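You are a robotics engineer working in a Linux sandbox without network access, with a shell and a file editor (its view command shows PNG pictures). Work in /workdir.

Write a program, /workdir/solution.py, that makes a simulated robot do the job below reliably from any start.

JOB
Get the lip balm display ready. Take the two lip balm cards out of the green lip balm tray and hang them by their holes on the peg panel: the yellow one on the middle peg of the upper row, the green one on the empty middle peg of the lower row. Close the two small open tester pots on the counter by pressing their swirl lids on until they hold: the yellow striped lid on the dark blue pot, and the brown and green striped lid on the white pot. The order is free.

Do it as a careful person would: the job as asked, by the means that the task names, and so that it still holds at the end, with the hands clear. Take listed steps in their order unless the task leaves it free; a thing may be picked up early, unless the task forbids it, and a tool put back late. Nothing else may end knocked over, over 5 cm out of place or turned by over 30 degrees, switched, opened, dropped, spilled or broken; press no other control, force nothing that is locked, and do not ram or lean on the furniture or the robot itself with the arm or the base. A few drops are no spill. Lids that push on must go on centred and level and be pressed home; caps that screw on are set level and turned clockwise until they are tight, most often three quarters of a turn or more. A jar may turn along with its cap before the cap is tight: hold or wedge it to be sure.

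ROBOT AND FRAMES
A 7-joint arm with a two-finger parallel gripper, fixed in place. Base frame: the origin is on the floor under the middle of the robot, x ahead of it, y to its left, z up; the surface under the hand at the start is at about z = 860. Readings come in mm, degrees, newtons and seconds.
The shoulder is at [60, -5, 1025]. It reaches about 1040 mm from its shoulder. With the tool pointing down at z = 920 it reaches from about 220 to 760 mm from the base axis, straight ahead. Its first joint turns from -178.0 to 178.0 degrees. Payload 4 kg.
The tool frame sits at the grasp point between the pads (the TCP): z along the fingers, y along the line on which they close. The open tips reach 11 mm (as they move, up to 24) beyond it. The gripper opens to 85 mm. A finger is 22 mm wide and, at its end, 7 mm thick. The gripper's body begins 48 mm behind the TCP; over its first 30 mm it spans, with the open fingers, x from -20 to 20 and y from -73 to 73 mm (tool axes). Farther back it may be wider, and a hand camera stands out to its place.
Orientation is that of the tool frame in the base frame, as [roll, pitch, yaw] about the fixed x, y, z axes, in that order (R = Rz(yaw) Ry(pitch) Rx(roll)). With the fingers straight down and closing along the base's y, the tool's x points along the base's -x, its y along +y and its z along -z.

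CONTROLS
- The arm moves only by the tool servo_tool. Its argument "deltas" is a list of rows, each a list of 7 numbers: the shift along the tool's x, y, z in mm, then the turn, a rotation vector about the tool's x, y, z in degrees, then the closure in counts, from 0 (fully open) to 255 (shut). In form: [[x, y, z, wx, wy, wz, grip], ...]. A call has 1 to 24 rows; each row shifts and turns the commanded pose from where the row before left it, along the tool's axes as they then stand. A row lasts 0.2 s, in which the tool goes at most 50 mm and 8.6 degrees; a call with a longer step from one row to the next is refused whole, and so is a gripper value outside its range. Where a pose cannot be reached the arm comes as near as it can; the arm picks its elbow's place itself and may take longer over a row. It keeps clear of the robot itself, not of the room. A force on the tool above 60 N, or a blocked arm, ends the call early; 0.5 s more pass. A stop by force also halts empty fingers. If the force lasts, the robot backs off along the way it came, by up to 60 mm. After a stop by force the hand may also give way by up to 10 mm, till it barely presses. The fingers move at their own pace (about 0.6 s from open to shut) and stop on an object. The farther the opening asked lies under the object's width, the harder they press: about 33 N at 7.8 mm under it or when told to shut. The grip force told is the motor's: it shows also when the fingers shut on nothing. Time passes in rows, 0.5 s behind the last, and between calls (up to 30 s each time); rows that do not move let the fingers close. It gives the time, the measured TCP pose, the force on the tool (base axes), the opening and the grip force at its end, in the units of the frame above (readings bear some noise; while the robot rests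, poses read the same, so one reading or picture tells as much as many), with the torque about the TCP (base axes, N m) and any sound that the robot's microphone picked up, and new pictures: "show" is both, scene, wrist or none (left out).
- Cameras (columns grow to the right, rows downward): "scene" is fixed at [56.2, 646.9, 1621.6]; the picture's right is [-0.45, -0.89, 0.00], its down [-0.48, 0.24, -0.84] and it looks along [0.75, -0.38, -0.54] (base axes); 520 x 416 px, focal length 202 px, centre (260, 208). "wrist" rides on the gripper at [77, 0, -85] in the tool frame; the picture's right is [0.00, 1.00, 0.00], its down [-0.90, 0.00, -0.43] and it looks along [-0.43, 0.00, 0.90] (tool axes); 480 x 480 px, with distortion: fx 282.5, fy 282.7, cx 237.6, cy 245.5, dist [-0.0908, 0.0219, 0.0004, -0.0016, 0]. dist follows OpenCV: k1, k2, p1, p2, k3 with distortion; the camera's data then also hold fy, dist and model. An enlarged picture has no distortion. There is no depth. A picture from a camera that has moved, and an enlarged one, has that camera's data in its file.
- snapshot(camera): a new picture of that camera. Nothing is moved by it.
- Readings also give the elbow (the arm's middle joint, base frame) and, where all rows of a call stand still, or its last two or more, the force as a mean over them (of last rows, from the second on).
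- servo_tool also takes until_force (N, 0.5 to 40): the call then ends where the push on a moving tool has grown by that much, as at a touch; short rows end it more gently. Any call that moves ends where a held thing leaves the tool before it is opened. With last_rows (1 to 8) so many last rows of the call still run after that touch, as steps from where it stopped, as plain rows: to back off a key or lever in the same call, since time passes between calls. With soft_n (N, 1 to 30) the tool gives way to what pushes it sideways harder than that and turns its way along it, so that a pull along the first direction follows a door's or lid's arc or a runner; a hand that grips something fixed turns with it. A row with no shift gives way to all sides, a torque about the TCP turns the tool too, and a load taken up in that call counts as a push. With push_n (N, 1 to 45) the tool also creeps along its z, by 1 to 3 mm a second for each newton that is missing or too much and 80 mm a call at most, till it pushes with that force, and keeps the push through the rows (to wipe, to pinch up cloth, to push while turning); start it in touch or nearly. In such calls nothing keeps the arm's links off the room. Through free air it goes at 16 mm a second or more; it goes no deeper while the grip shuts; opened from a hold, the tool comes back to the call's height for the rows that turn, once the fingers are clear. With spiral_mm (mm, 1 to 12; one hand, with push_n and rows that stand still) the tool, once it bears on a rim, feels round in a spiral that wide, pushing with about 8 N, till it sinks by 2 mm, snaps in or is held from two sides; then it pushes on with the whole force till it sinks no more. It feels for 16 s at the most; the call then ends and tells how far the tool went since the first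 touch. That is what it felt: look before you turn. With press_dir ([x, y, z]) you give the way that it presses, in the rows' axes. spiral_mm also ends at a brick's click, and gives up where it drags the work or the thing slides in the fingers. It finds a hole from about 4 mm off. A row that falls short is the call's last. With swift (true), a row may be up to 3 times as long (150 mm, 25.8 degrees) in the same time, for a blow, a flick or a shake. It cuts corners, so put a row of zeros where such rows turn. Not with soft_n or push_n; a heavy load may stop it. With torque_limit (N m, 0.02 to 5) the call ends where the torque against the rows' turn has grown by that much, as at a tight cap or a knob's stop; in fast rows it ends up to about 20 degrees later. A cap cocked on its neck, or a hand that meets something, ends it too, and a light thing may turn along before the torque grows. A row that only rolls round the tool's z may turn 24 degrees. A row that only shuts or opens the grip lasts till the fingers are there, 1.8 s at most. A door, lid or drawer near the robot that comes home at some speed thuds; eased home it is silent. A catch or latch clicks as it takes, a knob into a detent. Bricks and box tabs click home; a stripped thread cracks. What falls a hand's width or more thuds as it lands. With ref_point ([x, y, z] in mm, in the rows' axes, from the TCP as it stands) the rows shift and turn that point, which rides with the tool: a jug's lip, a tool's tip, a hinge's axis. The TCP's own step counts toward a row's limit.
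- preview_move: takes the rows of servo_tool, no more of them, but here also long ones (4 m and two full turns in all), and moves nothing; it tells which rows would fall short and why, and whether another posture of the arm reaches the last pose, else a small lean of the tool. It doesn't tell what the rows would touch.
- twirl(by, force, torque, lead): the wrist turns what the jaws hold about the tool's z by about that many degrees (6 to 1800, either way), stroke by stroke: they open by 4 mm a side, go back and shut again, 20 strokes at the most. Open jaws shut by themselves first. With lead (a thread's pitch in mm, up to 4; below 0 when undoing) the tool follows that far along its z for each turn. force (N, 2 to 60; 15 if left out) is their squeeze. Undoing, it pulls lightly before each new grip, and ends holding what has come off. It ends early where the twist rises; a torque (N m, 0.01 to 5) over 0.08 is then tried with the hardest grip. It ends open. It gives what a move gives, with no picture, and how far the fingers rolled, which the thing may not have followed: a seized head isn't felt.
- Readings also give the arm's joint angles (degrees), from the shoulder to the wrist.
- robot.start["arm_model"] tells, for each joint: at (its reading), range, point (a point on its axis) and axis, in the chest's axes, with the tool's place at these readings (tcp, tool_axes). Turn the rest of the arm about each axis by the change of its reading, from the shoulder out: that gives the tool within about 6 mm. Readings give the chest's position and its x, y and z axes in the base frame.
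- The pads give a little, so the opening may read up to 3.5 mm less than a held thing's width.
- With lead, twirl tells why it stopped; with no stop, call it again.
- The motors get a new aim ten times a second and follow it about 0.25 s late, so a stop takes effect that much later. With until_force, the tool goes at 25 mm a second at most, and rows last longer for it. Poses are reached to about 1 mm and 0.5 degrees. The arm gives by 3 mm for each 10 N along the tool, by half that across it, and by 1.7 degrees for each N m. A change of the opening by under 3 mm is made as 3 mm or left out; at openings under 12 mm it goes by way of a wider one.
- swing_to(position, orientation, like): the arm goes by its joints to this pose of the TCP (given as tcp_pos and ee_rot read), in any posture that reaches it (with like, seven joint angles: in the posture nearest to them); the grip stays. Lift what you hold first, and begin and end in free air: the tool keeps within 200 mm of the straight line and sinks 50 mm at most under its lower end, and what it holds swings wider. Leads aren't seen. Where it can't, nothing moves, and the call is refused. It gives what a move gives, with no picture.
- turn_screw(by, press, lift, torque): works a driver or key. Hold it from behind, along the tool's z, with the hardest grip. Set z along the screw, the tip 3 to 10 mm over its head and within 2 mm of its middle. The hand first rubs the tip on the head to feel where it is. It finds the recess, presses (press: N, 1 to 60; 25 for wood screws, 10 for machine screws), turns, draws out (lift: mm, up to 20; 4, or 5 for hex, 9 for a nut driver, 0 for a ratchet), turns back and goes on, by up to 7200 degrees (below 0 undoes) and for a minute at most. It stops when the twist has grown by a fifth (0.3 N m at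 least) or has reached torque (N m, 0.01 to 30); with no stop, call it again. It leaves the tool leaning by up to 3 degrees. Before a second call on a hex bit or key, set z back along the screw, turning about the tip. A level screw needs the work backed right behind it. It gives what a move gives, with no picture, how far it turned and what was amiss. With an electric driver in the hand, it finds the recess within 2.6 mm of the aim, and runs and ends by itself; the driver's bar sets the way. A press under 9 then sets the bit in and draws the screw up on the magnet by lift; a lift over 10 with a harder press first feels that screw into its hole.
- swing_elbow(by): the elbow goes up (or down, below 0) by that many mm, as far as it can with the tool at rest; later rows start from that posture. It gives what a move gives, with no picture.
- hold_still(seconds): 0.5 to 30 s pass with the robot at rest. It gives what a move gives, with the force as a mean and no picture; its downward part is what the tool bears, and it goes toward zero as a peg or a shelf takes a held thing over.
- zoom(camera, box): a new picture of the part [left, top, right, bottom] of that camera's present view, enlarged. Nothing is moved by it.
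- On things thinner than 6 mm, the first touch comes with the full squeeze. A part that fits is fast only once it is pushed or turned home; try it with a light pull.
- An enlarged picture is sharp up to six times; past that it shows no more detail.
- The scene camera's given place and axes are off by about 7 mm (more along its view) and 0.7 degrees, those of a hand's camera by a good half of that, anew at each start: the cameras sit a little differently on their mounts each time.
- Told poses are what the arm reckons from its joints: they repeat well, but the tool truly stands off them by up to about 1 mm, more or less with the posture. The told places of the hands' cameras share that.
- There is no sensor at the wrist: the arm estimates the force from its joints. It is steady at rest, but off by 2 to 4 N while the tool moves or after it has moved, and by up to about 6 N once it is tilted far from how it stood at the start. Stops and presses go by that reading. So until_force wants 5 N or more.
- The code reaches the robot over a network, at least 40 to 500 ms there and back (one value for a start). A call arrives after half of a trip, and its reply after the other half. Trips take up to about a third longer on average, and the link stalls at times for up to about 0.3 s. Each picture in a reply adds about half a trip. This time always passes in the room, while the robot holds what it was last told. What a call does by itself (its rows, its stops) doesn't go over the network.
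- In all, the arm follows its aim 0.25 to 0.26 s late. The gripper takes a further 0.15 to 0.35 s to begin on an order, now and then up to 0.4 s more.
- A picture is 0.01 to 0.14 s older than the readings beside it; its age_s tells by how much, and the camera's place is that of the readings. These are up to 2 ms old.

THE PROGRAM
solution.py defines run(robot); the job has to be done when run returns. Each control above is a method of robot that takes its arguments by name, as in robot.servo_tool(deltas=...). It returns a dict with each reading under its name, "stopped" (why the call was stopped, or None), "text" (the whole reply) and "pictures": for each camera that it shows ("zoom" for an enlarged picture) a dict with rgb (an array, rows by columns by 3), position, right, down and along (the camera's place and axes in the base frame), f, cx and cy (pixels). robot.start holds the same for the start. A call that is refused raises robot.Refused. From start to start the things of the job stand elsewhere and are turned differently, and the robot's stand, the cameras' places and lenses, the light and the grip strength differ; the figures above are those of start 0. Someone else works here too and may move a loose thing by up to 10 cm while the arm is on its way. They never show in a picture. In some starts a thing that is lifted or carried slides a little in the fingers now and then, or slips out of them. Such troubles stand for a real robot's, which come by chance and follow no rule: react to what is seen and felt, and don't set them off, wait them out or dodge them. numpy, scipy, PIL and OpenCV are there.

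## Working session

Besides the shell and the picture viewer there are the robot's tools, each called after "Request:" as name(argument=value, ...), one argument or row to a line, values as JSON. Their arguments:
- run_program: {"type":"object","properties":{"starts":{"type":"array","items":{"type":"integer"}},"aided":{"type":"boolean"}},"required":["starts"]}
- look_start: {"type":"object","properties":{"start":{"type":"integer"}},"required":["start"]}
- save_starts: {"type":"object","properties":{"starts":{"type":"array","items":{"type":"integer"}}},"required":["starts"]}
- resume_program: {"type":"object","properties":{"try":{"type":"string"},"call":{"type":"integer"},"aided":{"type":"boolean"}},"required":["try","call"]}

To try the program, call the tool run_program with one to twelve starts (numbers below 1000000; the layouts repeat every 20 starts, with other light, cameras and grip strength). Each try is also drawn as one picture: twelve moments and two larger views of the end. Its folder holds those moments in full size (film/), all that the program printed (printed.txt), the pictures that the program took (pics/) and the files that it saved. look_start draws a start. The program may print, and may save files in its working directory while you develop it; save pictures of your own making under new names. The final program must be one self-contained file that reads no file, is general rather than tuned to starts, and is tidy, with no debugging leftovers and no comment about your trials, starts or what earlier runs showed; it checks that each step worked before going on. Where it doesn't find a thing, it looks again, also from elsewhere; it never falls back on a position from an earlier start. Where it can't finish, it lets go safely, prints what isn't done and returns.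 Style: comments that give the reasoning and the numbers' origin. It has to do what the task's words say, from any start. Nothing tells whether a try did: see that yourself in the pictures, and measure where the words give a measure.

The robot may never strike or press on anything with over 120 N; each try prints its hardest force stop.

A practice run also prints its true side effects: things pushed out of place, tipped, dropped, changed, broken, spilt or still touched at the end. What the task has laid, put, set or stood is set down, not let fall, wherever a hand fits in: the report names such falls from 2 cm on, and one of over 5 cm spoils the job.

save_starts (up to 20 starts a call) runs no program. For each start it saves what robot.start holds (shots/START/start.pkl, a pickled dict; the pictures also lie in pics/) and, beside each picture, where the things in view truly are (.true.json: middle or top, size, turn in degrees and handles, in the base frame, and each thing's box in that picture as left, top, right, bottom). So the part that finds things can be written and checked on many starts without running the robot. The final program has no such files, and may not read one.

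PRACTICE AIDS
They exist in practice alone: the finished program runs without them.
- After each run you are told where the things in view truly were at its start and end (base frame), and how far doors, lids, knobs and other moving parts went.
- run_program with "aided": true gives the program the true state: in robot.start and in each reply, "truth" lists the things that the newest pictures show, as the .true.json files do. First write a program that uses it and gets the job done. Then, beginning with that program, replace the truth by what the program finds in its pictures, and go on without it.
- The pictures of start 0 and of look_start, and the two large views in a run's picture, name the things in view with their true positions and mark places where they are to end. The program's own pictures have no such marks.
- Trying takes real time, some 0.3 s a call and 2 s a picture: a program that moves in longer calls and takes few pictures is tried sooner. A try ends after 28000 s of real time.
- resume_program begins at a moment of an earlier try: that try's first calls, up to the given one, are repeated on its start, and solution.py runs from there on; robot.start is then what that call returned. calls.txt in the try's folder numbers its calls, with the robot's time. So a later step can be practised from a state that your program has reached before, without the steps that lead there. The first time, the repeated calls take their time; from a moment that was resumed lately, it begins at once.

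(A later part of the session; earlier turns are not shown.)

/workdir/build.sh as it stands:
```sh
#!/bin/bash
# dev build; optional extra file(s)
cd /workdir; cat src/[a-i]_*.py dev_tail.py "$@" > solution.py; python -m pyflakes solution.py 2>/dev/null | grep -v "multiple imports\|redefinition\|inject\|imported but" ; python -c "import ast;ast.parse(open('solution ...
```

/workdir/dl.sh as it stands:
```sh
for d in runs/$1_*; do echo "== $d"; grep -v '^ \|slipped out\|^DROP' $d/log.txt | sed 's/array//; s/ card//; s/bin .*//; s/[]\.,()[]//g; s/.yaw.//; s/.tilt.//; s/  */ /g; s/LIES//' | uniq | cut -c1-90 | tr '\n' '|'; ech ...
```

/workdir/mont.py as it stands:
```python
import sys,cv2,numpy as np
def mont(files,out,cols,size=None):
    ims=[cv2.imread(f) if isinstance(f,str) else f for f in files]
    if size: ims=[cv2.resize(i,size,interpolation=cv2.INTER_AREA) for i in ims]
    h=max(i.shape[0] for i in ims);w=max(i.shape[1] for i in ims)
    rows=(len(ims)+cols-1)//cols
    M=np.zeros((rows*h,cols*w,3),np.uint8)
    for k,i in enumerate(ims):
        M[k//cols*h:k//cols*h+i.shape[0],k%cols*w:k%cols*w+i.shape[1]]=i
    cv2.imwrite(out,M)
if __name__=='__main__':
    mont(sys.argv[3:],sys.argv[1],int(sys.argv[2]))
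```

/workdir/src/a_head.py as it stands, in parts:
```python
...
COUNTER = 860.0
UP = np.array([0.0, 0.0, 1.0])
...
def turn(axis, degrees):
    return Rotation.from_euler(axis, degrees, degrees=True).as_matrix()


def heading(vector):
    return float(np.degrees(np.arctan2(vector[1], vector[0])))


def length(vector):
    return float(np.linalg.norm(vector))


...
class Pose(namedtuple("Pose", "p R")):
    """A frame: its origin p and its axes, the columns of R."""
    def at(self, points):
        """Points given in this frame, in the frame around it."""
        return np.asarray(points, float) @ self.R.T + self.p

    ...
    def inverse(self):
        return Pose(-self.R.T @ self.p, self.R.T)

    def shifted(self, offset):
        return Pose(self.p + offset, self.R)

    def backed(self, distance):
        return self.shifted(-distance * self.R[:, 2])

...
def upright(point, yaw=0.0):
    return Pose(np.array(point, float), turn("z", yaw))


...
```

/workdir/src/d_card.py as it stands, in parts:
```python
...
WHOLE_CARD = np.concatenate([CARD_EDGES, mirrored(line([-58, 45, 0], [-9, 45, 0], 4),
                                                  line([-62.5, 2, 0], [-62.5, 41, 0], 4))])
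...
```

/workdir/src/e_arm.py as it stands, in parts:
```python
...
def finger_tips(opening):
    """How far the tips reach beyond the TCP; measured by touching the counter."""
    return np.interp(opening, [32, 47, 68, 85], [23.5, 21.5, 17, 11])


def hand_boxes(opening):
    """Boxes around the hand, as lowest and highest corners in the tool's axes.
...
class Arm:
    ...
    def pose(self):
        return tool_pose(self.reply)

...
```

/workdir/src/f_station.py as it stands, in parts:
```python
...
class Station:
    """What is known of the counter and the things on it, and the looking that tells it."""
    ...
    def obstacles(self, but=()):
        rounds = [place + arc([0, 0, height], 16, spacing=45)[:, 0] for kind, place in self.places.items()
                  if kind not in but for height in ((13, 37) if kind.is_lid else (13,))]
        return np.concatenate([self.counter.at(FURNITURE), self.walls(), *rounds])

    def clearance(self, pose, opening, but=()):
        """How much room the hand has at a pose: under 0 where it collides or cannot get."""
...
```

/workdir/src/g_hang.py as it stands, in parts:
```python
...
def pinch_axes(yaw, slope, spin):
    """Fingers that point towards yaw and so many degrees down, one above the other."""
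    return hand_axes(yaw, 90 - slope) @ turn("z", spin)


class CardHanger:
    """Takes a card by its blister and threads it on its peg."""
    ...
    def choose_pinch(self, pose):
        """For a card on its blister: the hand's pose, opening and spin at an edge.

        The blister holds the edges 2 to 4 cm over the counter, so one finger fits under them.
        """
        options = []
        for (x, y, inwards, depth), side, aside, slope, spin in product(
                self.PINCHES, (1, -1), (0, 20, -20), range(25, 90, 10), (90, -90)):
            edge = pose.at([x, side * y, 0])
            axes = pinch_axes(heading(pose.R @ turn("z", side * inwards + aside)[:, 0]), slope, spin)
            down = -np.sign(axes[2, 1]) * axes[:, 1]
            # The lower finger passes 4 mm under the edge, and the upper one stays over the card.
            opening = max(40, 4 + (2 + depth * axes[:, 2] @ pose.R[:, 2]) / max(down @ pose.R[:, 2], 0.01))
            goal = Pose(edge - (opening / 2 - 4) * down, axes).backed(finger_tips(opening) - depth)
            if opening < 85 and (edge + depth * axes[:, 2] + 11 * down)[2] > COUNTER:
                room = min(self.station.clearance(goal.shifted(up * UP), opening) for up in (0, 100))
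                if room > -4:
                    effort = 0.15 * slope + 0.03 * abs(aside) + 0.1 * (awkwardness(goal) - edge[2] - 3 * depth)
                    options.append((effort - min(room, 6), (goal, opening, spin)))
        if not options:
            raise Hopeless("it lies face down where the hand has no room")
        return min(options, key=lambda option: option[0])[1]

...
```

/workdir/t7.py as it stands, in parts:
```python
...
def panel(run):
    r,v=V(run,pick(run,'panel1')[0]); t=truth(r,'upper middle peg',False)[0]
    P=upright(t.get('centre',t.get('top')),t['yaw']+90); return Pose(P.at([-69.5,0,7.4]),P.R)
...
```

View /workdir/runs/071_start221/film.png

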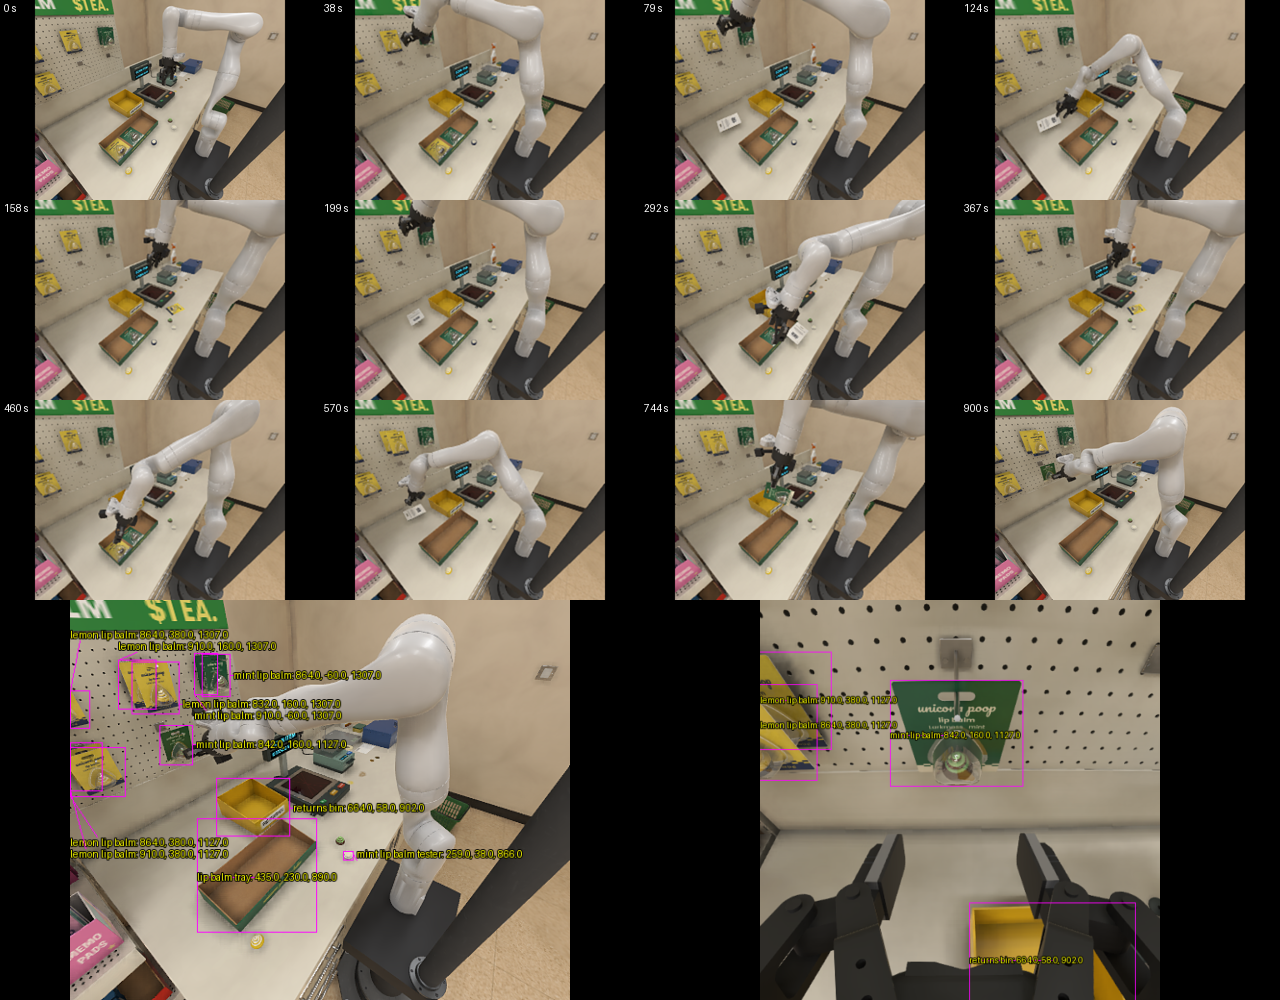

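```bash
cd /workdir && bash dl.sh 071; grep -v "^ card\|^ spot\|snapshot" runs/071_start221/log.txt | cut -c1-170 | awk '/t2[3-9][0-9]\.|t3[0-4][0-9]\.|^ pinch|^yellow|^LIES|^DROP/' | head -60
```

```text
== runs/071_start220
 None |yellow: it lies face down where the hand has no room| None |yellow: it lies face down where the hand has no room|RESULT yellow it lies face down where the hand has no room drops 1|
== runs/071_start221
 None |yellow: the arm did not get through out of reach| None |RESULT yellow None drops 3|green: it was not where it had been seen| None |RESULT green None drops 3|
== runs/071_start228
 None |yellow: it lies face down where the hand has no room| None |RESULT yellow None drops 3| None |RESULT green None drops 3|
DROP at row 16 of 16
yellow card: it slipped out of the fingers
LIES None bin [-135. -104.]
 pinch [ 0.2  0.7 -0.7] 40 90
DROP at row 18 of 18
yellow card: it slipped out of the fingers
LIES None bin [-134. -108.]
  93 approach servo t246.3 p[716.3, 282.5, 1011.7] r[175.0, -22.7, 25.9] F[1.3, -0.2, -0.3] w85.1 g0.0 q[19, 43, -15, 55, 18, 61, -8]   
 pinch [ 0.7 -0.5 -0.4] 40 -90
  95 pinch servo t251.9 p[716.2, 282.2, 1011.8] r[175.0, -22.7, 25.9] F[1.2, -0.7, -0.4] w39.6 g0.0 q[19, 43, -15, 55, 18, 61, -8]   
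  96 approach servo t255.4 p[636.7, 287.9, 936.9] r[114.8, -0.1, 55.7] F[3.1, -0.1, 1.0] w39.6 g0.1 q[58, 52, 10, 81, 67, 65, -37]   
  97 pinch servo t258.1 p[670.7, 264.8, 917.5] r[115.0, -0.2, 55.7] F[-0.7, -0.1, 2.1] w39.6 g0.0 q[54, 55, 11, 80, 69, 61, -38]   
  98 pinch servo t261.4 p[670.0, 264.9, 987.5] r[115.1, -0.2, 55.7] F[2.5, -0.1, -1.0] w0.9 g17.6 q[54, 48, 10, 78, 67, 64, -30]   
  99 take servo t262.5 p[670.0, 264.9, 987.4] r[115.0, -0.1, 55.7] F[2.6, -0.3, -0.9] w0.9 g17.5 q[54, 48, 10, 78, 67, 64, -30]   
  100 pinch servo t264.8 p[605.0, 265.8, 1041.2] r[115.0, -0.2, 55.8] F[3.3, 0.9, -0.3] w0.9 g17.6 q[59, 40, 9, 85, 66, 70, -29]   
  101 rest servo t266.1 p[605.8, 264.7, 1080.3] r[115.1, -0.1, 55.7] F[0.5, -1.6, -0.3] w0.9 g17.7 q[59, 37, 9, 82, 64, 72, -24]   
  102 glide servo t269.3 p[405.9, 169.1, 1220.6] r[-179.9, -22.0, 25.8] F[0.7, 2.7, -2.1] w0.9 g17.8 q[33, -6, 6, 84, 1, 80, -1]   
  103 rest swing t270.8 p[407.0, 168.1, 1220.4] r[-179.9, -22.1, 25.9] F[1.2, 2.2, -2.3] w0.9 g17.2 q[25, -5, 0, 84, 0, 80, 0]   
  104 glide servo t274.2 p[376.0, 48.8, 1095.6] r[-177.3, 20.7, 86.7] F[-0.1, 0.7, 0.7] w0.0 g20.7 q[24, 9, -1, 92, 17, 92, 60] stopped in row 14: the held thing left the
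yellow card: it slipped out of the fingers
  105 withdraw servo t275.9 p[376.0, 48.7, 1095.6] r[-177.4, 20.7, 86.6] F[-0.4, 0.7, 0.9] w52.8 g0.1 q[24, 8, -1, 92, 17, 92, 60]  HEARD thud, thud 
  106 withdraw servo t277.4 p[379.6, 69.5, 1151.9] r[-177.4, 20.6, 86.7] F[-0.3, 0.4, -0.9] w52.4 g0.1 q[26, 10, -2, 80, 17, 103, 60]   
  107 withdraw swing t278.6 p[379.7, 69.7, 1151.6] r[-177.3, 20.7, 86.6] F[-0.5, 0.3, -1.2] w52.8 g0.0 q[26, 10, -2, 80, 17, 103, 60]   
  108 survey servo t280.1 p[379.7, 69.7, 1151.7] r[-177.3, 20.7, 86.6] F[-0.6, 0.4, -1.3] w85.1 g0.0 q[26, 10, -2, 80, 17, 103, 60]   
  109 approach servo t283.9 p[672.5, 98.9, 1089.7] r[-179.9, -28.0, 9.3] F[0.6, 0.6, 0.6] w85.1 g0.0 q[16, 23, 11, 76, -7, 53, 5]   
  111 approach servo t287.8 p[676.9, 330.1, 1090.9] r[-179.9, -28.1, 28.1] F[-2.3, 1.3, 0.2] w85.1 g0.0 q[30, 35, 5, 57, -4, 61, 2]   
  113 approach servo t292.4 p[303.7, 312.9, 1090.0] r[179.7, -28.0, 52.1] F[2.4, 1.8, 0.0] w85.1 g0.2 q[44, -7, -7, 112, -1, 48, 2]   
  115 approach servo t296.1 p[290.5, -4.9, 1090.2] r[-179.8, -27.9, -1.0] F[1.5, 3.1, 1.6] w85.1 g0.0 q[19, -34, 7, 126, 12, 61, -16]   
LIES None bin [-135. -107.]
  117 approach servo t311.6 p[244.2, 106.1, 1007.9] r[178.4, -24.0, 31.4] F[0.9, 0.6, 1.5] w85.1 g0.1 q[36, -30, 2, 138, 5, 48, -6]   
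 pinch [ 0.  -0.8 -0.6] 40 90
  119 pinch servo t319.0 p[244.2, 106.0, 1007.9] r[178.5, -24.0, 31.4] F[0.4, 0.8, 2.0] w40.0 g0.1 q[36, -30, 2, 138, 5, 48, -6]   
  120 rest servo t320.3 p[244.2, 105.3, 1080.3] r[178.5, -24.1, 31.5] F[0.6, 1.6, -0.5] w40.0 g0.1 q[36, -33, 1, 126, 4, 63, -5]   
  121 glide servo t323.2 p[393.1, 191.9, 1220.1] r[179.8, -22.1, 30.1] F[1.0, -1.6, -0.5] w40.0 g0.1 q[36, -6, 5, 84, 1, 80, 0]   
  122 rest swing t324.7 p[392.9, 192.0, 1220.1] r[179.8, -22.0, 30.2] F[0.5, -0.8, 0.3] w40.0 g0.0 q[28, -5, -1, 84, 0, 80, 0]   
  123 glide servo t330.5 p[337.9, 236.0, 990.3] r[-124.8, 0.0, -178.1] F[0.7, 0.6, 1.7] w40.0 g0.1 q[49, 46, -22, 77, 34, 114, 107]   
  124 approach servo t332.0 p[338.0, 236.6, 949.3] r[-124.7, 0.1, -178.2] F[2.3, -1.8, 0.4] w40.0 g0.0 q[50, 49, -22, 79, 34, 109, 104]   
  125 pinch servo t334.6 p[339.0, 198.6, 924.4] r[-124.8, 0.1, -178.2] F[2.9, -0.8, 1.6] w40.0 g0.0 q[46, 48, -22, 88, 35, 102, 102]   
  126 pinch servo t338.1 p[339.4, 198.5, 993.9] r[-124.9, 0.1, -178.1] F[0.6, 0.6, -1.9] w0.9 g17.7 q[46, 42, -23, 84, 34, 110, 107]   
  127 take servo t339.2 p[339.4, 198.4, 993.7] r[-124.9, 0.1, -178.2] F[0.6, 0.7, -1.8] w0.9 g17.4 q[46, 42, -23, 84, 34, 110, 107]   
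  128 pinch servo t341.9 p[339.8, 199.1, 1065.2] r[-124.9, 0.1, -178.1] F[1.1, -2.0, -2.1] w0.9 g17.9 q[49, 36, -18, 78, 34, 118, 115]   
  129 rest servo t343.2 p[337.8, 197.3, 1079.7] r[-126.6, 2.0, -178.2] F[2.9, -1.4, -0.4] w0.9 g17.2 q[49, 34, -18, 79, 34, 118, 115]   
  130 glide servo t348.9 p[373.8, 223.4, 1219.9] r[179.9, -22.0, 35.6] F[1.4, 1.0, -0.8] w0.9 g18.0 q[37, -5, 1, 84, 0, 80, 0]   
DROP at row 23 of 24
yellow card: the arm did not get through (out of reach)
LIES None bin [-135. -105.]
DROP at row 12 of 12
LIES None bin [-135. -110.]
 pinch [ 0.7 -0.2 -0.7] 40 -90
DROP at row 12 of 12
LIES None bin [-135. -109.]
 pinch [ 0.7 -0.3 -0.6] 40 -90
DROP at row 4 of 12
LIES None bin [-136. -106.]
```

```bash
cd /workdir && for s in 220 228; do grep -B9 -m2 "no room" runs/071_start$s/log.txt | grep -v snapshot | cut -c1-150; grep -m1 "^ peg" runs/071_start$s/log.txt; echo; done; grep -A12 -m1 "no room" runs/071_start228/log.txt | cut -c1-150 | head -3;  grep -B4 -m1 "^ pinch" runs/071_start228/log.txt | cut -c1-150; cat t_common.py | head -40
```

```text
 walls [(array([491.5, 278.9, 860. ]), -0.48419836048522497), (array([722.7, 106.9, 860. ]), -1.5183969286989414)]
LIES None bin [-77. -53.]
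 spot [742.3  93.9 896.2] [-0.2  1.  -0. ] [ 0.2  0.  -1. ] 0.99
  60 approach servo t153.7 p[699.6, 90.0, 1004.9] r[179.0, -35.4, 8.9] F[0.4, 0.6, 0.2] w85.1 g0.0 q[16, 26, 12, 91, -12, 28, 10]   
 spot [657.7  68.  882.5] [-0.1  0.8  0.5] [-0.1 -0.5  0.8] 0.48
 spot [822.5   3.7 869.1] [ 0.5 -0.3 -0.8] [ 0.2 -0.8  0.5] 0.47
 spot [741.3  93.1 896. ] [-0.2  1.  -0. ] [ 0.3  0.  -1. ] 0.98
yellow card: it lies face down where the hand has no room
--
 walls [(array([490.8, 278.2, 860. ]), -0.19739011749292726), (array([722.7, 108.1, 860. ]), -1.5844805114745646)]
LIES None bin [-77. -52.]
 spot [674.2  82.9 926.8] [ 0.2 -1.   0.1] [-0.8 -0.1  0.6] 0.51
 spot [664.   68.9 893.3] [ 0.2 -0.7  0.7] [0.4 0.7 0.6] 0.47
 spot [742.   93.9 895.7] [-0.2  1.  -0. ] [ 0.2  0.  -1. ] 0.99
  74 approach servo t187.4 p[700.4, 88.4, 1005.0] r[179.3, -35.5, 8.3] F[-0.1, 1.5, 1.7] w85.1 g0.1 q[21, 27, 20, 91, -20, 28, 16]   
 spot [657.7  71.4 883.7] [-0.1  0.9  0.5] [-0.2 -0.5  0.9] 0.46
 spot [741.8  93.7 895.1] [-0.2  1.  -0. ] [ 0.2  0.  -1. ] 0.98
yellow card: it lies face down where the hand has no room
 peg [ 797.7  157.8 1367.7] 0.7115384615384616

 walls [(array([ 565.3, -128.7,  860. ]), -44.87965727134243), (array([ 606.5, -412.6,  860. ]), -44.78584983837928)]
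LIES None bin [-80. -68.]
 spot [ 607.  -339.9  854.1] [-0.7  0.7  0.2] [-0.3 -0.6  0.7] 0.56
 spot [ 588.9 -408.1  897.6] [ 0.8 -0.5 -0.1] [-0.2 -0.2 -1. ] 0.88
  41 approach servo t111.2 p[579.1, -379.7, 1008.9] r[170.6, -26.2, -30.7] F[-2.3, 1.4, 2.8] w85.2 g0.0 q[-23, 30, 16, 80, 0, 44, 1]   
 spot [ 616.6 -327.3  900.4] [-0.4  0.2  0.9] [ 0.9 -0.   0.4] 0.46
 spot [ 588.7 -407.9  895.9] [ 0.8 -0.5 -0. ] [-0.2 -0.2 -1. ] 0.93
yellow card: it lies face down where the hand has no room
 peg [ 713.  -416.3 1367.6] 0.7243589743589743

yellow card: it lies face down where the hand has no room
  43 withdraw servo t119.1 p[579.1, -379.7, 1009.2] r[170.6, -26.3, -30.6] F[-2.1, 1.4, 2.9] w85.2 g0.0 q[-23, 30, 16, 80, 0, 44, 1]   
  44 withdraw servo t120.4 p[560.9, -358.5, 1062.9] r[170.6, -26.4, -30.6] F[-2.1, 0.5, 0.6] w85.2 g0.0 q[-20, 24, 16, 80, 2, 50, 0]   
  56 look_at snapshot
 spot [ 641.4 -341.8  868.5] [-0.8  0.4  0.5] [0.6 0.1 0.8] 0.56
 spot [ 550.7 -504.8  847.4] [ 0.6 -0.1  0.8] [-0.8 -0.   0.6] 0.48
 spot [ 588.5 -408.1  895.8] [ 0.8 -0.5 -0. ] [-0.2 -0.2 -1. ] 0.93
 pinch [-0.1 -0.4 -0.9] 82.35785796910237 -90
import glob,pickle,os,re
for f in sorted(glob.glob('src/[a-i]_*.py')): exec(compile(open(f).read(),f,'exec'))
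np.set_printoptions(precision=2,suppress=True,linewidth=200)
from mont import mont
def pick(run,pat):
    return [f for f in sorted(glob.glob(f'runs/{run}/*.pkl'),key=lambda f:int(re.match(r'\d*',os.path.basename(f))[0] or 0)) if re.search(pat,os.path.basename(f))]
def load(f):
    r=pickle.load(open(f,'rb')); return r,list(r['pictures'].values())[-1]
RUNS=[os.path.basename(r) for r in sorted(glob.glob('runs/020_*'))]+['015_start%d'%i for i in (1,2,8,18)]
def mount_of(run):
    ms=[]
    for f in pick(run,'cardgrip|lidgrip|cardpre|lidpre|cardhover|lidhover|fingers' if run<'021' else '.'):
        r,c=load(f); ms.append(tool_pose(r['arm']).inverse()*Pose(np.array(c['position']),np.column_stack([c['right'],c['down'],c['along']])))
    return Pose(np.median([m.p for m in ms],0),Rotation.from_matrix([m.R for m in ms]).mean().as_matrix())
def truth(r,name,low=True):
    return [t for t in r['truth'] if t['name']==name and (t.get('centre',t.get('top'))[2]<1000 or not low)]
def draw(v,*pts,gain=200,size=None):
    im=np.clip(v.rgb*gain,0,255).astype(np.uint8)[:,:,::-1].copy(); k=1
    if size: k=size/im.shape[0]; im=cv2.resize(im,None,fx=k,fy=k,interpolation=cv2.INTER_CUBIC if k>1 else cv2.INTER_AREA)
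    for P,col in zip(pts,((0,0,255),(255,0,0),(0,255,255),(255,0,255))):
        P=np.array(P); P=P[:,0] if P.ndim==3 else P
        for u,w in (v.pixels(P)+.5)*k-.5: cv2.circle(im,(int(round(u*4)),int(round(w*4))),5,col,-1,cv2.LINE_AA,2)
    return im
_c={}
def cal(run):
    if run not in _c:
        m=mount_of(run); pics=[load(f)[1] for f in pick(run,'survey|_run')[:3]]
        w=find_white(pics) if 'find_white' in globals() else 200.
        _c[run]=(m,find_mount_error(pics,m),w)
    return _c[run]
def V(run,f):
    r,c=load(f); return r,View(c,*cal(run),r['arm']['grip_width'])
_mount_old=mount_of
def mount_of(run):
    if not pick(run,'__init__'): return _mount_old(run)
    r,c=load(pick(run,'__init__')[0]); return tool_pose(r['arm']).inverse()*Pose(np.array(c['position']),np.column_stack([c['right'],c['down'],c['along']]))
def cal(run):
    if run not in _c:
        m=mount_of(run); pics=[load(f)[1] for f in pick(run,'survey|_run|__init__')[:3]]
        _c[run]=(m,find_mount_error(pics,m),find_white(pics))
```

```bash
cd /workdir && cat show.py | head -30; ls runs/071_start220/*.pkl | tail -12 | xargs -n1 basename | tr '\n' ' '
```

```text
import sys
exec(open('t_common.py').read())
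# usage: show.py cols size run:regex[:slice] ...
ims=[]
for a in sys.argv[3:]:
    run,pat,*sl=a.split(':',2)
    fs=pick(run,pat)
    if sl: fs=[fs[i] for i in eval(sl[0])] if sl[0][0]=='[' else eval('fs[%s]'%sl[0]); fs=[fs] if isinstance(fs,str) else fs
    for f in fs:
        im=load(f)[1]['rgb'][...,::-1].copy(); cv2.putText(im,run[9:]+' '+os.path.basename(f)[:-4],(4,470),0,.7,(0,0,255),2); ims.append(im)
mont(ims,'v/a.png',int(sys.argv[1]),(int(sys.argv[2]),)*2)
040_look_at.pkl 042_look_at.pkl 053_look_at.pkl 055_look_at.pkl 057_look_at.pkl 059_look_at.pkl 061_look_at.pkl 067_look_at.pkl 069_look_at.pkl 071_look_at.pkl 073_look_at.pkl 075_look_at.pkl 
```

```bash
cd /workdir && cat > t32.py <<'E'
exec(open('t_common.py').read())
def station(panel_tip,yaw,tray,bin_):
    s=Station.__new__(Station); s.panel=upright(panel_tip,yaw); s.counter=s.panel.shifted((COUNTER-panel_tip[2])*UP)
    s.boxes={'tray':upright(*tray),'bin':upright(*bin_)}; s.places={}; return s
def best(st,pose):
    out=[]
    for (x, y, inwards, depth), side, aside, slope, spin in product(CardHanger.PINCHES, (1, -1), (0, 20, -20), range(25, 90, 10), (90, -90)):
        edge = pose.at([x, side * y, 0])
        axes = pinch_axes(heading(pose.R @ turn("z", side * inwards + aside)[:, 0]), slope, spin)
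        down = -np.sign(axes[2, 1]) * axes[:, 1]
        opening = max(40, 4 + (2 + depth * axes[:, 2] @ pose.R[:, 2]) / max(down @ pose.R[:, 2], 0.01))
        goal = Pose(edge - (opening / 2 - 4) * down, axes).backed(finger_tips(opening) - depth)
        if opening < 85 and (edge + depth * axes[:, 2] + 11 * down)[2] > COUNTER:
            room = min(st.clearance(goal.shifted(up * UP), opening) for up in (0, 100))
            out.append((round(room,1),round(st.clearance(goal,opening),1),x,side*y,aside,slope,round(opening)))
    return sorted(out)[::-1][:4]
def P(p,x,z):
    z=np.array(z)/length(z); x=np.array(x)-z*(z@x); x/=length(x); return Pose(np.array(p),np.c_[x,np.cross(z,x),z])
if __name__=='__main__':
    st=station([797.7,157.8,1367.7],0,([491,279,860],0),([722.7,107,860],-1.5))
    print(best(st,P([741.5,93.5,896],[-.22,1,0],[.25,0,-1])))
    st=station([713,-416,1367.7],-45,([565,-129,860],-45),([606.5,-412.6,860],-44.8))
    print(best(st,P([588.7,-408,896],[.84,-.54,-.05],[-.17,-.2,-1])))
    rng=np.random.default_rng(0); R=[]
    st=station([797.7,157.8,1367.7],0,([491,279,860],0),([700,100,860],0))
    while len(R)<40:
        p=upright([700+rng.uniform(-50,50),100+rng.uniform(-40,40),895],rng.uniform(0,360))*Pose(np.zeros(3),turn('x',180+rng.choice([-13,13]))@turn('y',rng.uniform(-3,8)))
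        c=p.at(WHOLE_CARD[:,0])-[700,100,0]
        if (np.abs(c[:,:2])<[97,82]).all(): R.append(best(st,p)[0][0])
    print(np.sort(R))
E
time python t32.py
```

```text
[(np.float64(-11.0), np.float64(-11.0), -25, -45, 0, 55, 53), (np.float64(-11.0), np.float64(-11.0), -25, -45, 0, 55, 53), (np.float64(-11.1), np.float64(-11.1), -25, -45, 20, 55, 54), (np.float64(-11.1), np.float64(-11.1), -25, -45, 20, 55, 54)]
[(np.float64(-8.8), np.float64(-8.8), -25, 45, -20, 85, 63), (np.float64(-8.8), np.float64(-8.8), -25, 45, -20, 85, 63), (np.float64(-10.1), np.float64(-10.1), -25, 45, 20, 85, 58), (np.float64(-10.1), np.float64(-10.1), -25, 45, 20, 85, 58)]
[-12.1  -8.7  -7.4  -6.4  -5.1  -4.9  -4.6  -4.5  -3.   -2.6  -0.6   0.5   0.8   1.5   2.    3.3   3.6   3.7   4.    4.2   4.6   5.3   5.3   5.4   5.6   6.    7.    7.5   7.5   9.4   9.9  10.1  12.5
  14.   15.7  16.9  18.4  22.9  23.7  23.9]
real	0m16.374s
user	0m16.311s
sys	0m0.064s
```

```bash
cd /workdir && python - <<'E'
p='src/g_hang.py'; s=open(p).read()
s=s.replace("""                if room > -4:
                    effort = 0.15""","""                # In the bin there may be none; being light, it gives way by a centimetre.
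                if room > -12:
                    effort = 0.15""")
open(p,'w').write(s)
E
./build.sh; tail -3 runs/071_start220/calls.txt | cut -c1-150; sed -n 44,47p runs/071_start228/calls.txt | cut -c1-120
```

```text
76 194.2 s servo_tool
77 195.6 s servo_tool
78 196.5 s swing_to
44 120.4 s servo_tool
45 121.3 s swing_to
46 122.2 s servo_tool
47 123.9 s servo_tool
```

Request:
resume_program(
  try="071_start220",
  call=64,
)

```text
start 220: the program ran to its end; ended at 162 s after 0 calls; force stops 0; side effects: none; picture: runs/072_start220/film.png
truly, at the start (base frame, mm): lemon lip balm middle [490.0, 385.0, 880.0], turned -89.0 degrees; upper middle peg top [868.0, 160.0, 1360.0], turned -90.0 degrees; mint lip balm middle [490.0, 283.0, 880.0], turned -89.0 degrees; lower middle peg top [845.0, 160.0, 1180.0], turned -90.0 degrees; lemon lip balm tester middle [348.0, 312.0, 866.0], turned -24.0 degrees; mint lip balm tester middle [265.0, 88.0, 866.0], turned -31.0 degrees; price checker switch middle [456.0, -112.0, 899.0], turned to 12.0 degrees (shut -12.0, open 12.0); void key middle [456.0, -190.0, 898.0], slid to -0.0 (shut 0.0, open 3.0); clear key middle [456.0, -250.0, 898.0], slid to -0.0 (shut 0.0, open 3.0); mint swirl lid middle [310.0, 0.0, 873.0], turned -90.0 degrees; returns bin middle [720.0, 108.0, 902.0], turned -90.0 degrees; mint lip balm middle [864.0, -60.0, 1307.0], turned -90.0 degrees; label printer lid middle [648.0, -450.0, 950.0], turned to -0.0 degrees (shut 0.0, open 110.0); lip balm tray middle [490.0, 278.0, 890.0], turned -90.0 degrees
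truly, at the end (base frame, mm): lemon lip balm middle [745.0, 95.0, 879.0], turned -167.0 degrees; upper middle peg top [868.0, 160.0, 1360.0], turned -90.0 degrees; mint lip balm middle [490.0, 283.0, 880.0], turned -89.0 degrees; lower middle peg top [845.0, 160.0, 1180.0], turned -90.0 degrees; lemon lip balm tester middle [348.0, 312.0, 866.0], turned -24.0 degrees; mint lip balm tester middle [265.0, 88.0, 866.0], turned -31.0 degrees; returns bin middle [723.0, 106.0, 902.0], turned -90.0 degrees; lip balm tray middle [490.0, 278.0, 890.0], turned -90.0 degrees; mint lip balm middle [864.0, -60.0, 1307.0], turned -90.0 degrees; lemon lip balm middle [910.0, 160.0, 1307.0], turned -90.0 degrees; lemon lip balm middle [864.0, 380.0, 1127.0], turned -90.0 degrees; mint lip balm middle [910.0, -60.0, 1307.0], turned -90.0 degrees; lemon lip balm middle [910.0, 380.0, 1127.0], turned -90.0 degrees; mint swirl lid middle [310.0, 0.0, 873.0], turned -90.0 degrees; lemon lip balm middle [864.0, 380.0, 1307.0], turned -90.0 degrees
truly, parts that move: price checker switch turns from -12 (shut) to 12 (open) degrees: 12 at the start, 12 to 12 on the way, 12 at the end; void key slides from 0 (shut) to 3 (open) mm: -0 at the start, -0 to -0 on the way, -0 at the end; clear key slides from 0 (shut) to 3 (open) mm: -0 at the start, -0 to -0 on the way, -0 at the end; label printer lid turns from 0 (shut) to 110 (open) degrees: -0 at the start, -0 to -0 on the way, -0 at the end
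Traceback (most recent call last):
KeyError: 'wrist'
 calls 0 t 162.0
```

Request:
resume_program(
  try="071_start220",
  call=61,
)

```text
start 220: the program ran to its end; ended at 629 s after 229 calls; force stops 0; side effects: none; picture: runs/073_start220/film.png
truly, at the start (base frame, mm): lemon lip balm middle [490.0, 385.0, 880.0], turned -89.0 degrees; upper middle peg top [868.0, 160.0, 1360.0], turned -90.0 degrees; mint lip balm middle [490.0, 283.0, 880.0], turned -89.0 degrees; lower middle peg top [845.0, 160.0, 1180.0], turned -90.0 degrees; lemon lip balm tester middle [348.0, 312.0, 866.0], turned -24.0 degrees; mint lip balm tester middle [265.0, 88.0, 866.0], turned -31.0 degrees; price checker switch middle [456.0, -112.0, 899.0], turned to 12.0 degrees (shut -12.0, open 12.0); void key middle [456.0, -190.0, 898.0], slid to -0.0 (shut 0.0, open 3.0); clear key middle [456.0, -250.0, 898.0], slid to -0.0 (shut 0.0, open 3.0); mint swirl lid middle [310.0, 0.0, 873.0], turned -90.0 degrees; returns bin middle [720.0, 108.0, 902.0], turned -90.0 degrees; mint lip balm middle [864.0, -60.0, 1307.0], turned -90.0 degrees; label printer lid middle [648.0, -450.0, 950.0], turned to -0.0 degrees (shut 0.0, open 110.0); lip balm tray middle [490.0, 278.0, 890.0], turned -90.0 degrees
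truly, at the end (base frame, mm): lemon lip balm middle [765.0, 103.0, 879.0], turned -167.0 degrees; upper middle peg top [868.0, 160.0, 1360.0], turned -90.0 degrees; mint lip balm middle [832.0, 160.0, 1127.0], turned -90.0 degrees; lower middle peg top [845.0, 160.0, 1180.0], turned -90.0 degrees; lemon lip balm tester middle [348.0, 313.0, 866.0], turned -24.0 degrees; mint lip balm tester middle [265.0, 87.0, 866.0], turned -31.0 degrees; price checker switch middle [456.0, -112.0, 899.0], turned to 12.0 degrees (shut -12.0, open 12.0); void key middle [456.0, -190.0, 898.0], slid to -0.0 (shut 0.0, open 3.0); mint swirl lid middle [265.0, 87.0, 883.0], turned -67.0 degrees; clear key middle [456.0, -250.0, 898.0], slid to -0.0 (shut 0.0, open 3.0); mint lip balm middle [864.0, -60.0, 1307.0], turned -90.0 degrees; lip balm tray middle [490.0, 278.0, 890.0], turned -90.0 degrees; returns bin middle [743.0, 114.0, 902.0], turned -89.0 degrees
truly, parts that move: price checker switch turns from -12 (shut) to 12 (open) degrees: 12 at the start, 12 to 12 on the way, 12 at the end; void key slides from 0 (shut) to 3 (open) mm: -0 at the start, -0 to -0 on the way, -0 at the end; clear key slides from 0 (shut) to 3 (open) mm: -0 at the start, -0 to -0 on the way, -0 at the end; label printer lid turns from 0 (shut) to 110 (open) degrees: -0 at the start, -0 to -0 on the way, -0 at the end; print key slides from 0 (shut) to 3 (open) mm: -0 at the start, -0 to -0 on the way, -0 at the end
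Not done: hang the yellow card (something was in the fingers' way).
Done: hang the green card.
Done: close the dark blue pot.
Done: close the white pot.
 calls 229 t 629.1
```

```bash
cd /workdir && grep -v "^ card\|snapshot" runs/073_start220/log.txt | grep -B3 -A5 "^ pinch" | cut -c1-165 | head -44; python show.py 2 480 '073_start220:look_at:[0,1]'
```

```text
 spot [742.9  94.5 895.8] [-0.2  1.  -0. ] [ 0.2  0.  -1. ] 0.98
  18 approach servo t205.8 p[700.0, 90.5, 1005.5] r[178.6, -36.2, 8.8] F[0.9, 0.7, 1.7] w85.1 g0.1 q[-4, 28, -19, 91, 23, 28, -19]   
 spot [742.1  93.4 894.7] [-0.2  1.  -0. ] [ 0.2  0.  -1. ] 1.0
 pinch [ 0.4  0.2 -0.9] 81.77702890876952 -90
  20 pinch servo t214.2 p[700.2, 90.6, 1005.7] r[179.2, -35.9, 8.5] F[1.1, 0.8, 1.3] w82.5 g0.1 q[-5, 28, -20, 91, 23, 28, -18]   
  21 rest servo t215.4 p[699.7, 90.1, 1079.7] r[179.2, -35.8, 8.4] F[1.3, -0.4, -0.2] w82.5 g0.1 q[-8, 25, -25, 82, 20, 41, -14]   
  22 glide servo t217.8 p[440.7, 54.1, 1220.8] r[180.0, -22.1, 8.2] F[-0.1, 1.6, -0.7] w82.5 g0.0 q[-18, -5, -22, 83, -3, 80, 4]   
  23 rest swing t219.9 p[440.7, 53.9, 1220.6] r[180.0, -22.2, 8.1] F[-1.1, 1.6, 0.2] w82.5 g0.0 q[5, -5, -2, 84, 0, 80, 1]   
  24 glide servo t224.4 p[717.9, 69.3, 991.0] r[155.2, 0.1, 122.4] F[-0.1, 1.0, 1.5] w82.5 g0.0 q[-8, 37, -14, 71, -5, 52, 123]   
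--
 spot [662.3  62.8 886.8] [-0.1  0.8  0.6] [ 0.1 -0.6  0.8] 0.46
 spot [867.8  40.7 878.9] [-0.5  0.3  0.8] [-0.9  0.  -0.5] 0.51
 spot [746.   95.3 895. ] [-0.2  1.  -0. ] [ 0.2  0.  -1. ] 1.0
 pinch [ 0.4  0.2 -0.9] 80.71305532239059 -90
  36 pinch servo t258.5 p[700.6, 90.3, 1005.1] r[178.9, -35.9, 8.7] F[0.7, 0.2, 1.3] w81.0 g0.1 q[8, 26, -1, 91, 3, 26, -2]   
  37 rest servo t259.6 p[700.0, 90.2, 1079.1] r[178.9, -35.8, 8.7] F[0.0, -0.3, -0.7] w81.0 g0.1 q[7, 23, -2, 83, 2, 39, -2]   
  38 glide servo t262.3 p[441.0, 54.1, 1219.7] r[-180.0, -22.1, 8.1] F[0.3, 0.2, 1.6] w81.0 g0.1 q[6, -5, -2, 84, 0, 80, 0]   
  39 rest swing t263.3 p[441.6, 54.1, 1219.3] r[179.9, -21.9, 8.1] F[0.3, 0.3, 1.7] w81.0 g0.1 q[6, -5, -2, 84, 0, 80, 0]   
  40 glide servo t267.6 p[721.5, 69.9, 989.8] r[154.8, 0.0, 122.9] F[-1.5, 2.1, 0.9] w81.0 g0.0 q[-8, 38, -15, 70, -5, 51, 123]   
--
  50 approach servo t293.7 p[699.8, 90.5, 1005.0] r[179.0, -36.1, 8.6] F[1.3, -0.9, 1.0] w85.1 g0.0 q[7, 26, -1, 92, 3, 26, -3]   
 spot [668.   61.4 895.3] [-0.1  0.6  0.8] [-0.1 -0.8  0.6] 0.48
 spot [749.9  96.8 895.1] [-0.2  1.  -0. ] [ 0.2  0.  -1. ] 1.0
 pinch [ 0.4  0.2 -0.9] 81.93621282032072 -90
  52 pinch servo t300.0 p[699.9, 90.5, 1004.9] r[179.0, -36.1, 8.6] F[1.2, -0.9, 0.9] w82.5 g0.1 q[7, 26, -1, 92, 3, 26, -3]   
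  53 rest servo t301.1 p[699.3, 89.5, 1079.7] r[179.0, -36.0, 8.6] F[0.2, 0.6, 0.1] w82.5 g0.1 q[7, 22, -2, 83, 3, 38, -2]   
  54 glide servo t303.8 p[440.5, 53.5, 1219.3] r[-180.0, -22.1, 8.1] F[1.8, 1.8, 0.6] w82.5 g0.0 q[5, -5, -2, 84, 0, 79, 1]   
  55 rest swing t304.7 p[441.2, 53.5, 1219.4] r[179.9, -22.0, 8.1] F[1.8, 1.7, 0.6] w82.5 g0.0 q[5, -5, -2, 84, 0, 79, 1]   
  56 glide servo t309.8 p[726.3, 72.0, 990.7] r[155.1, -0.2, 122.7] F[0.4, 2.1, 0.6] w82.5 g0.1 q[-7, 38, -14, 68, -5, 53, 123]   
--
  66 approach servo t335.8 p[699.3, 90.1, 1005.6] r[178.8, -36.1, 9.0] F[-0.4, 1.3, 1.5] w85.1 g0.0 q[7, 26, -1, 92, 3, 26, -2]   
 spot [703.9  49.  919.7] [0.2 0.3 0.9] [-0.6 -0.7  0.4] 0.47
 spot [752.2  98.1 895.1] [-0.2  1.  -0. ] [ 0.2  0.  -1. ] 1.0
 pinch [ 0.4  0.2 -0.9] 82.15433652657762 -90
  68 pinch servo t342.1 p[699.3, 90.1, 1005.5] r[178.8, -36.1, 9.0] F[-0.4, 1.2, 1.5] w82.5 g0.0 q[7, 26, -1, 92, 3, 26, -2]   
  69 rest servo t344.0 p[700.3, 90.9, 1078.2] r[178.8, -36.0, 9.1] F[0.7, 0.4, 0.7] w82.5 g0.1 q[7, 23, -2, 83, 2, 38, -1]   
  70 glide servo t346.7 p[441.1, 53.7, 1219.5] r[-179.9, -22.1, 8.0] F[0.6, -0.6, 1.0] w82.5 g0.0 q[5, -5, -2, 84, -1, 79, 1]   
  71 rest swing t348.4 p[441.8, 54.0, 1220.1] r[-179.9, -22.0, 8.0] F[0.7, -0.2, 0.6] w82.5 g0.1 q[5, -5, -2, 84, -1, 80, 1]   
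  72 glide servo t352.7 p[729.4, 73.1, 990.2] r[154.8, 0.0, 122.9] F[0.0, 1.0, 1.3] w82.5 g0.0 q[-8, 39, -15, 68, -4, 52, 123]   
--
  82 approach servo t378.7 p[700.1, 90.3, 1005.8] r[178.8, -35.8, 8.8] F[0.0, 0.8, -0.1] w85.1 g0.0 q[8, 26, -1, 91, 3, 27, -2]   
 spot [671.8  72.1 914.4] [-0.1  0.7  0.7] [-0.1 -0.7  0.7] 0.5
 spot [755.4  98.9 894.9] [-0.2  1.  -0. ] [ 0.2  0.  -1. ] 1.0
 pinch [ 0.4  0.2 -0.9] 83.51000873119962 -90
```

View /workdir/v/a.png

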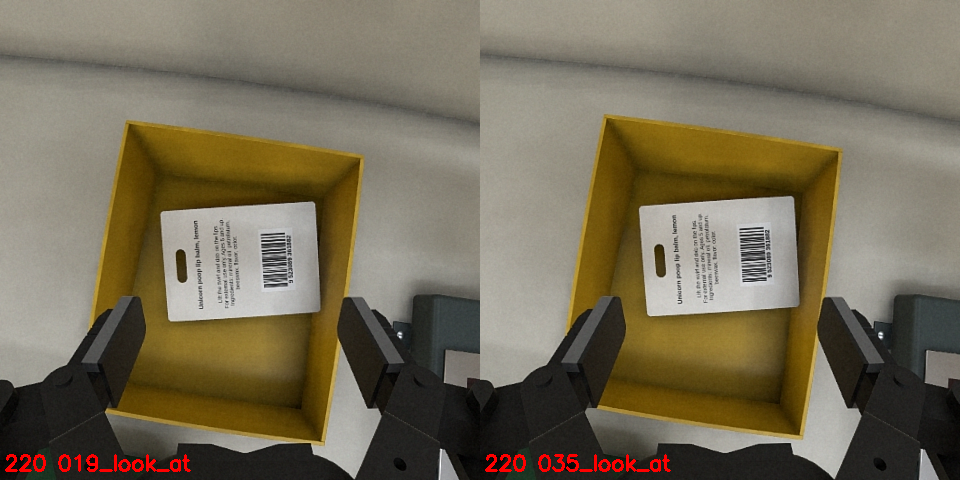

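```bash
cd /workdir && grep -A1 -B1 "pinch servo.*stopped" runs/073_start220/log.txt | cut -c1-200 | head -8; cat > t33.py <<'E'
exec(open('t32.py').read().split("if __name__")[0])
st=station([797.7,157.8,1367.7],0,([491,279,860],0),([722.7,107,860],-1.5))
pose=P([742.1,93.4,894.7],[-.22,1,0],[.21,0.04,-1])
h=CardHanger.__new__(CardHanger); h.station=st
g,o,s=h.choose_pinch(pose); print(g.p,o,st.clearance(g,o))
low,high=hand_boxes(o); pts=st.obstacles(); L=g.inverse().at(pts)[:,None]
d=np.maximum(low-L,L-high).max(-1); print(d.min(0)); print([ (pts[i].round(),L[i,0].round()) for i in d.argmin(0)])
print(best(st,pose))
E
python t33.py
```

```text
  25 approach servo t225.9 p[718.5, 69.2, 938.6] r[155.1, 0.1, 122.4] F[-0.4, 0.7, 0.9] w82.5 g0.0 q[-8, 40, -14, 76, -5, 44, 124]   
  26 pinch servo t228.1 p[728.6, 75.0, 922.5] r[155.8, 0.6, 122.3] F[1.4, 0.9, 1.4] w82.5 g0.2 q[-6, 42, -14, 74, -4, 43, 123] stopped in row 7: the force on the tool changed by as much as was aske  
yellow card: something was in the fingers' way
--
  41 approach servo t269.1 p[722.2, 70.4, 937.7] r[154.8, 0.0, 122.8] F[-1.3, 1.4, 3.0] w81.0 g0.0 q[-8, 40, -15, 75, -4, 44, 124]   
  42 pinch servo t271.2 p[732.4, 75.3, 923.3] r[155.3, 0.5, 122.6] F[0.0, 1.0, 3.8] w81.0 g0.4 q[-7, 42, -14, 74, -3, 43, 123] stopped in row 6: the force on the tool changed by as much as was aske  
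yellow card: something was in the fingers' way
--
[740.35  54.47 896.49] 83.03727279359445 3.449078233777527
[15.3  12.99  7.67 11.62  3.45 27.57]
[(array([796.,  20., 920.]), array([-26.,  64.,   5.])), (array([790.,  20., 945.]), array([-27.,  70., -21.])), (array([784.,  20., 945.]), array([-28.,  64., -24.])), (array([754.,  21., 945.]), array([-31.,  37., -36.])), (array([663.,  24., 945.]), array([-41., -45., -75.])), (array([667., 193., 945.]), array([127., -63., -83.]))]
[(np.float64(3.4), np.float64(3.4), -25, -45, 20, 65, 83), (np.float64(0.5), np.float64(0.5), -25, -45, 20, 65, 83), (np.float64(-11.3), np.float64(-11.3), -25, -45, -20, 65, 82), (np.float64(-11.3), np.float64(-11.3), -25, -45, -20, 65, 82)]
```

```bash
cd /workdir && python - <<'E'
p='src/g_hang.py'; s=open(p).read()
s=s.replace("""                # In the bin there may be none; being light, it gives way by a centimetre.
                if room > -12:
""","""                if room > -4:
""")
s=s.replace("""self.PINCHES, (1, -1), (0, 20, -20), range(25, 90, 10), (90, -90)):""","""self.PINCHES, (1, -1), range(-30, 31, 15), range(25, 90, 5), (90, -90)):""")
s=s.replace("""            opening = max(40, 4 + (2 + depth * axes[:, 2] @ pose.R[:, 2]) / max(down @ pose.R[:, 2], 0.01))
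""","""            across, into = np.maximum(np.array([down, axes[:, 2]]) @ pose.R[:, 2], 0.01)
            depth = min(depth, (80 * across - 2) / into)
            opening = max(40, 4 + (2 + depth * into) / across)
""")
s=s.replace("if opening < 85 and (edge","if depth > 13 and (edge")
open(p,'w').write(s)
E
cat > t34.py <<'E'
exec(open('t32.py').read().split("if __name__")[0])
import time
h=CardHanger.__new__(CardHanger)
def T(st,pose):
    h.station=st
    try: g,o,s=h.choose_pinch(pose); return round(float(st.clearance(g,o)),1),round(float(o)),round(float(np.degrees(np.arcsin(-g.R[2,2]))))
    except Hopeless: return (-99,0,0)
st=station([797.7,157.8,1367.7],0,([491,279,860],0),([722.7,107,860],-1.5))
t=time.time(); print(T(st,P([741.5,93.5,896],[-.22,1,0],[.25,0,-1])),time.time()-t)
print(T(station([713,-416,1367.7],-45,([565,-129,860],-45),([606.5,-412.6,860],-44.8)),P([588.7,-408,896],[.84,-.54,-.05],[-.17,-.2,-1])))
rng=np.random.default_rng(0); R=[]
st=station([797.7,157.8,1367.7],0,([491,279,860],0),([700,100,860],0))
while len(R)<40:
    p=upright([700+rng.uniform(-50,50),100+rng.uniform(-40,40),895],rng.uniform(0,360))*Pose(np.zeros(3),turn('x',180+rng.choice([-13,13]))@turn('y',rng.uniform(-3,8)))
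    c=p.at(WHOLE_CARD[:,0])-[700,100,0]
    if (np.abs(c[:,:2])<[97,82]).all(): R.append(T(st,p))
print(sorted(R))
E
python t34.py; ./build.sh
```

```text
(6.5, 84, 65) 0.7030577659606934
(-99, 0, 0)
[(-99, 0, 0), (-99, 0, 0), (-3.0, 84, 75), (-2.4, 57, 75), (-1.3, 81, 65), (-0.5, 75, 85), (0.5, 70, 85), (2.9, 84, 65), (3.0, 84, 65), (3.1, 72, 85), (4.4, 80, 65), (4.5, 70, 85), (4.9, 68, 60), (5.4, 79, 80), (5.9, 80, 85), (6.1, 50, 75), (6.1, 84, 70), (6.3, 43, 70), (6.7, 84, 65), (6.9, 40, 65), (6.9, 63, 80), (7.0, 69, 75), (7.3, 49, 80), (7.5, 59, 55), (7.6, 84, 65), (7.8, 40, 60), (8.2, 77, 85), (8.3, 84, 65), (8.5, 48, 75), (8.5, 56, 80), (8.9, 73, 60), (9.0, 76, 60), (9.1, 56, 80), (9.4, 72, 85), (10.1, 40, 60), (10.4, 56, 80), (11.5, 84, 70), (13.1, 84, 85), (14.6, 84, 85), (18.3, 78, 85)]
```

Request:
resume_program(
  try="071_start220",
  call=61,
)

```text
start 220: the program ran to its end; ended at 460 s after 174 calls; force stops 0; side effects: none; picture: runs/074_start220/film.png
truly, at the start (base frame, mm): lemon lip balm middle [490.0, 385.0, 880.0], turned -89.0 degrees; upper middle peg top [868.0, 160.0, 1360.0], turned -90.0 degrees; mint lip balm middle [490.0, 283.0, 880.0], turned -89.0 degrees; lower middle peg top [845.0, 160.0, 1180.0], turned -90.0 degrees; lemon lip balm tester middle [348.0, 312.0, 866.0], turned -24.0 degrees; mint lip balm tester middle [265.0, 88.0, 866.0], turned -31.0 degrees; price checker switch middle [456.0, -112.0, 899.0], turned to 12.0 degrees (shut -12.0, open 12.0); void key middle [456.0, -190.0, 898.0], slid to -0.0 (shut 0.0, open 3.0); clear key middle [456.0, -250.0, 898.0], slid to -0.0 (shut 0.0, open 3.0); mint swirl lid middle [310.0, 0.0, 873.0], turned -90.0 degrees; returns bin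 middle [720.0, 108.0, 902.0], turned -90.0 degrees; mint lip balm middle [864.0, -60.0, 1307.0], turned -90.0 degrees; label printer lid middle [648.0, -450.0, 950.0], turned to -0.0 degrees (shut 0.0, open 110.0); lip balm tray middle [490.0, 278.0, 890.0], turned -90.0 degrees
truly, at the end (base frame, mm): lemon lip balm middle [828.0, 160.0, 1307.0], turned -90.0 degrees; upper middle peg top [868.0, 160.0, 1360.0], turned -90.0 degrees; mint lip balm middle [834.0, 160.0, 1127.0], turned -90.0 degrees; lower middle peg top [845.0, 160.0, 1180.0], turned -90.0 degrees; lemon lip balm tester middle [348.0, 313.0, 866.0], turned -24.0 degrees; mint lip balm tester middle [265.0, 88.0, 866.0], turned -31.0 degrees; price checker switch middle [456.0, -112.0, 899.0], turned to 12.0 degrees (shut -12.0, open 12.0); void key middle [456.0, -190.0, 898.0], slid to -0.0 (shut 0.0, open 3.0); mint swirl lid middle [265.0, 88.0, 883.0], turned -67.0 degrees; clear key middle [456.0, -250.0, 898.0], slid to -0.0 (shut 0.0, open 3.0); mint lip balm middle [864.0, -60.0, 1307.0], turned -90.0 degrees; returns bin middle [721.0, 103.0, 902.0], turned -91.0 degrees; lip balm tray middle [490.0, 278.0, 890.0], turned -90.0 degrees
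truly, parts that move: price checker switch turns from -12 (shut) to 12 (open) degrees: 12 at the start, 12 to 12 on the way, 12 at the end; void key slides from 0 (shut) to 3 (open) mm: -0 at the start, -0 to -0 on the way, -0 at the end; clear key slides from 0 (shut) to 3 (open) mm: -0 at the start, -0 to -0 on the way, -0 at the end; label printer lid turns from 0 (shut) to 110 (open) degrees: -0 at the start, -0 to -0 on the way, -0 at the end; print key slides from 0 (shut) to 3 (open) mm: -0 at the start, -0 to -0 on the way, -0 at the end
Done: hang the yellow card.
Done: hang the green card.
Done: close the dark blue pot.
Done: close the white pot.
 calls 174 t 460.3
```

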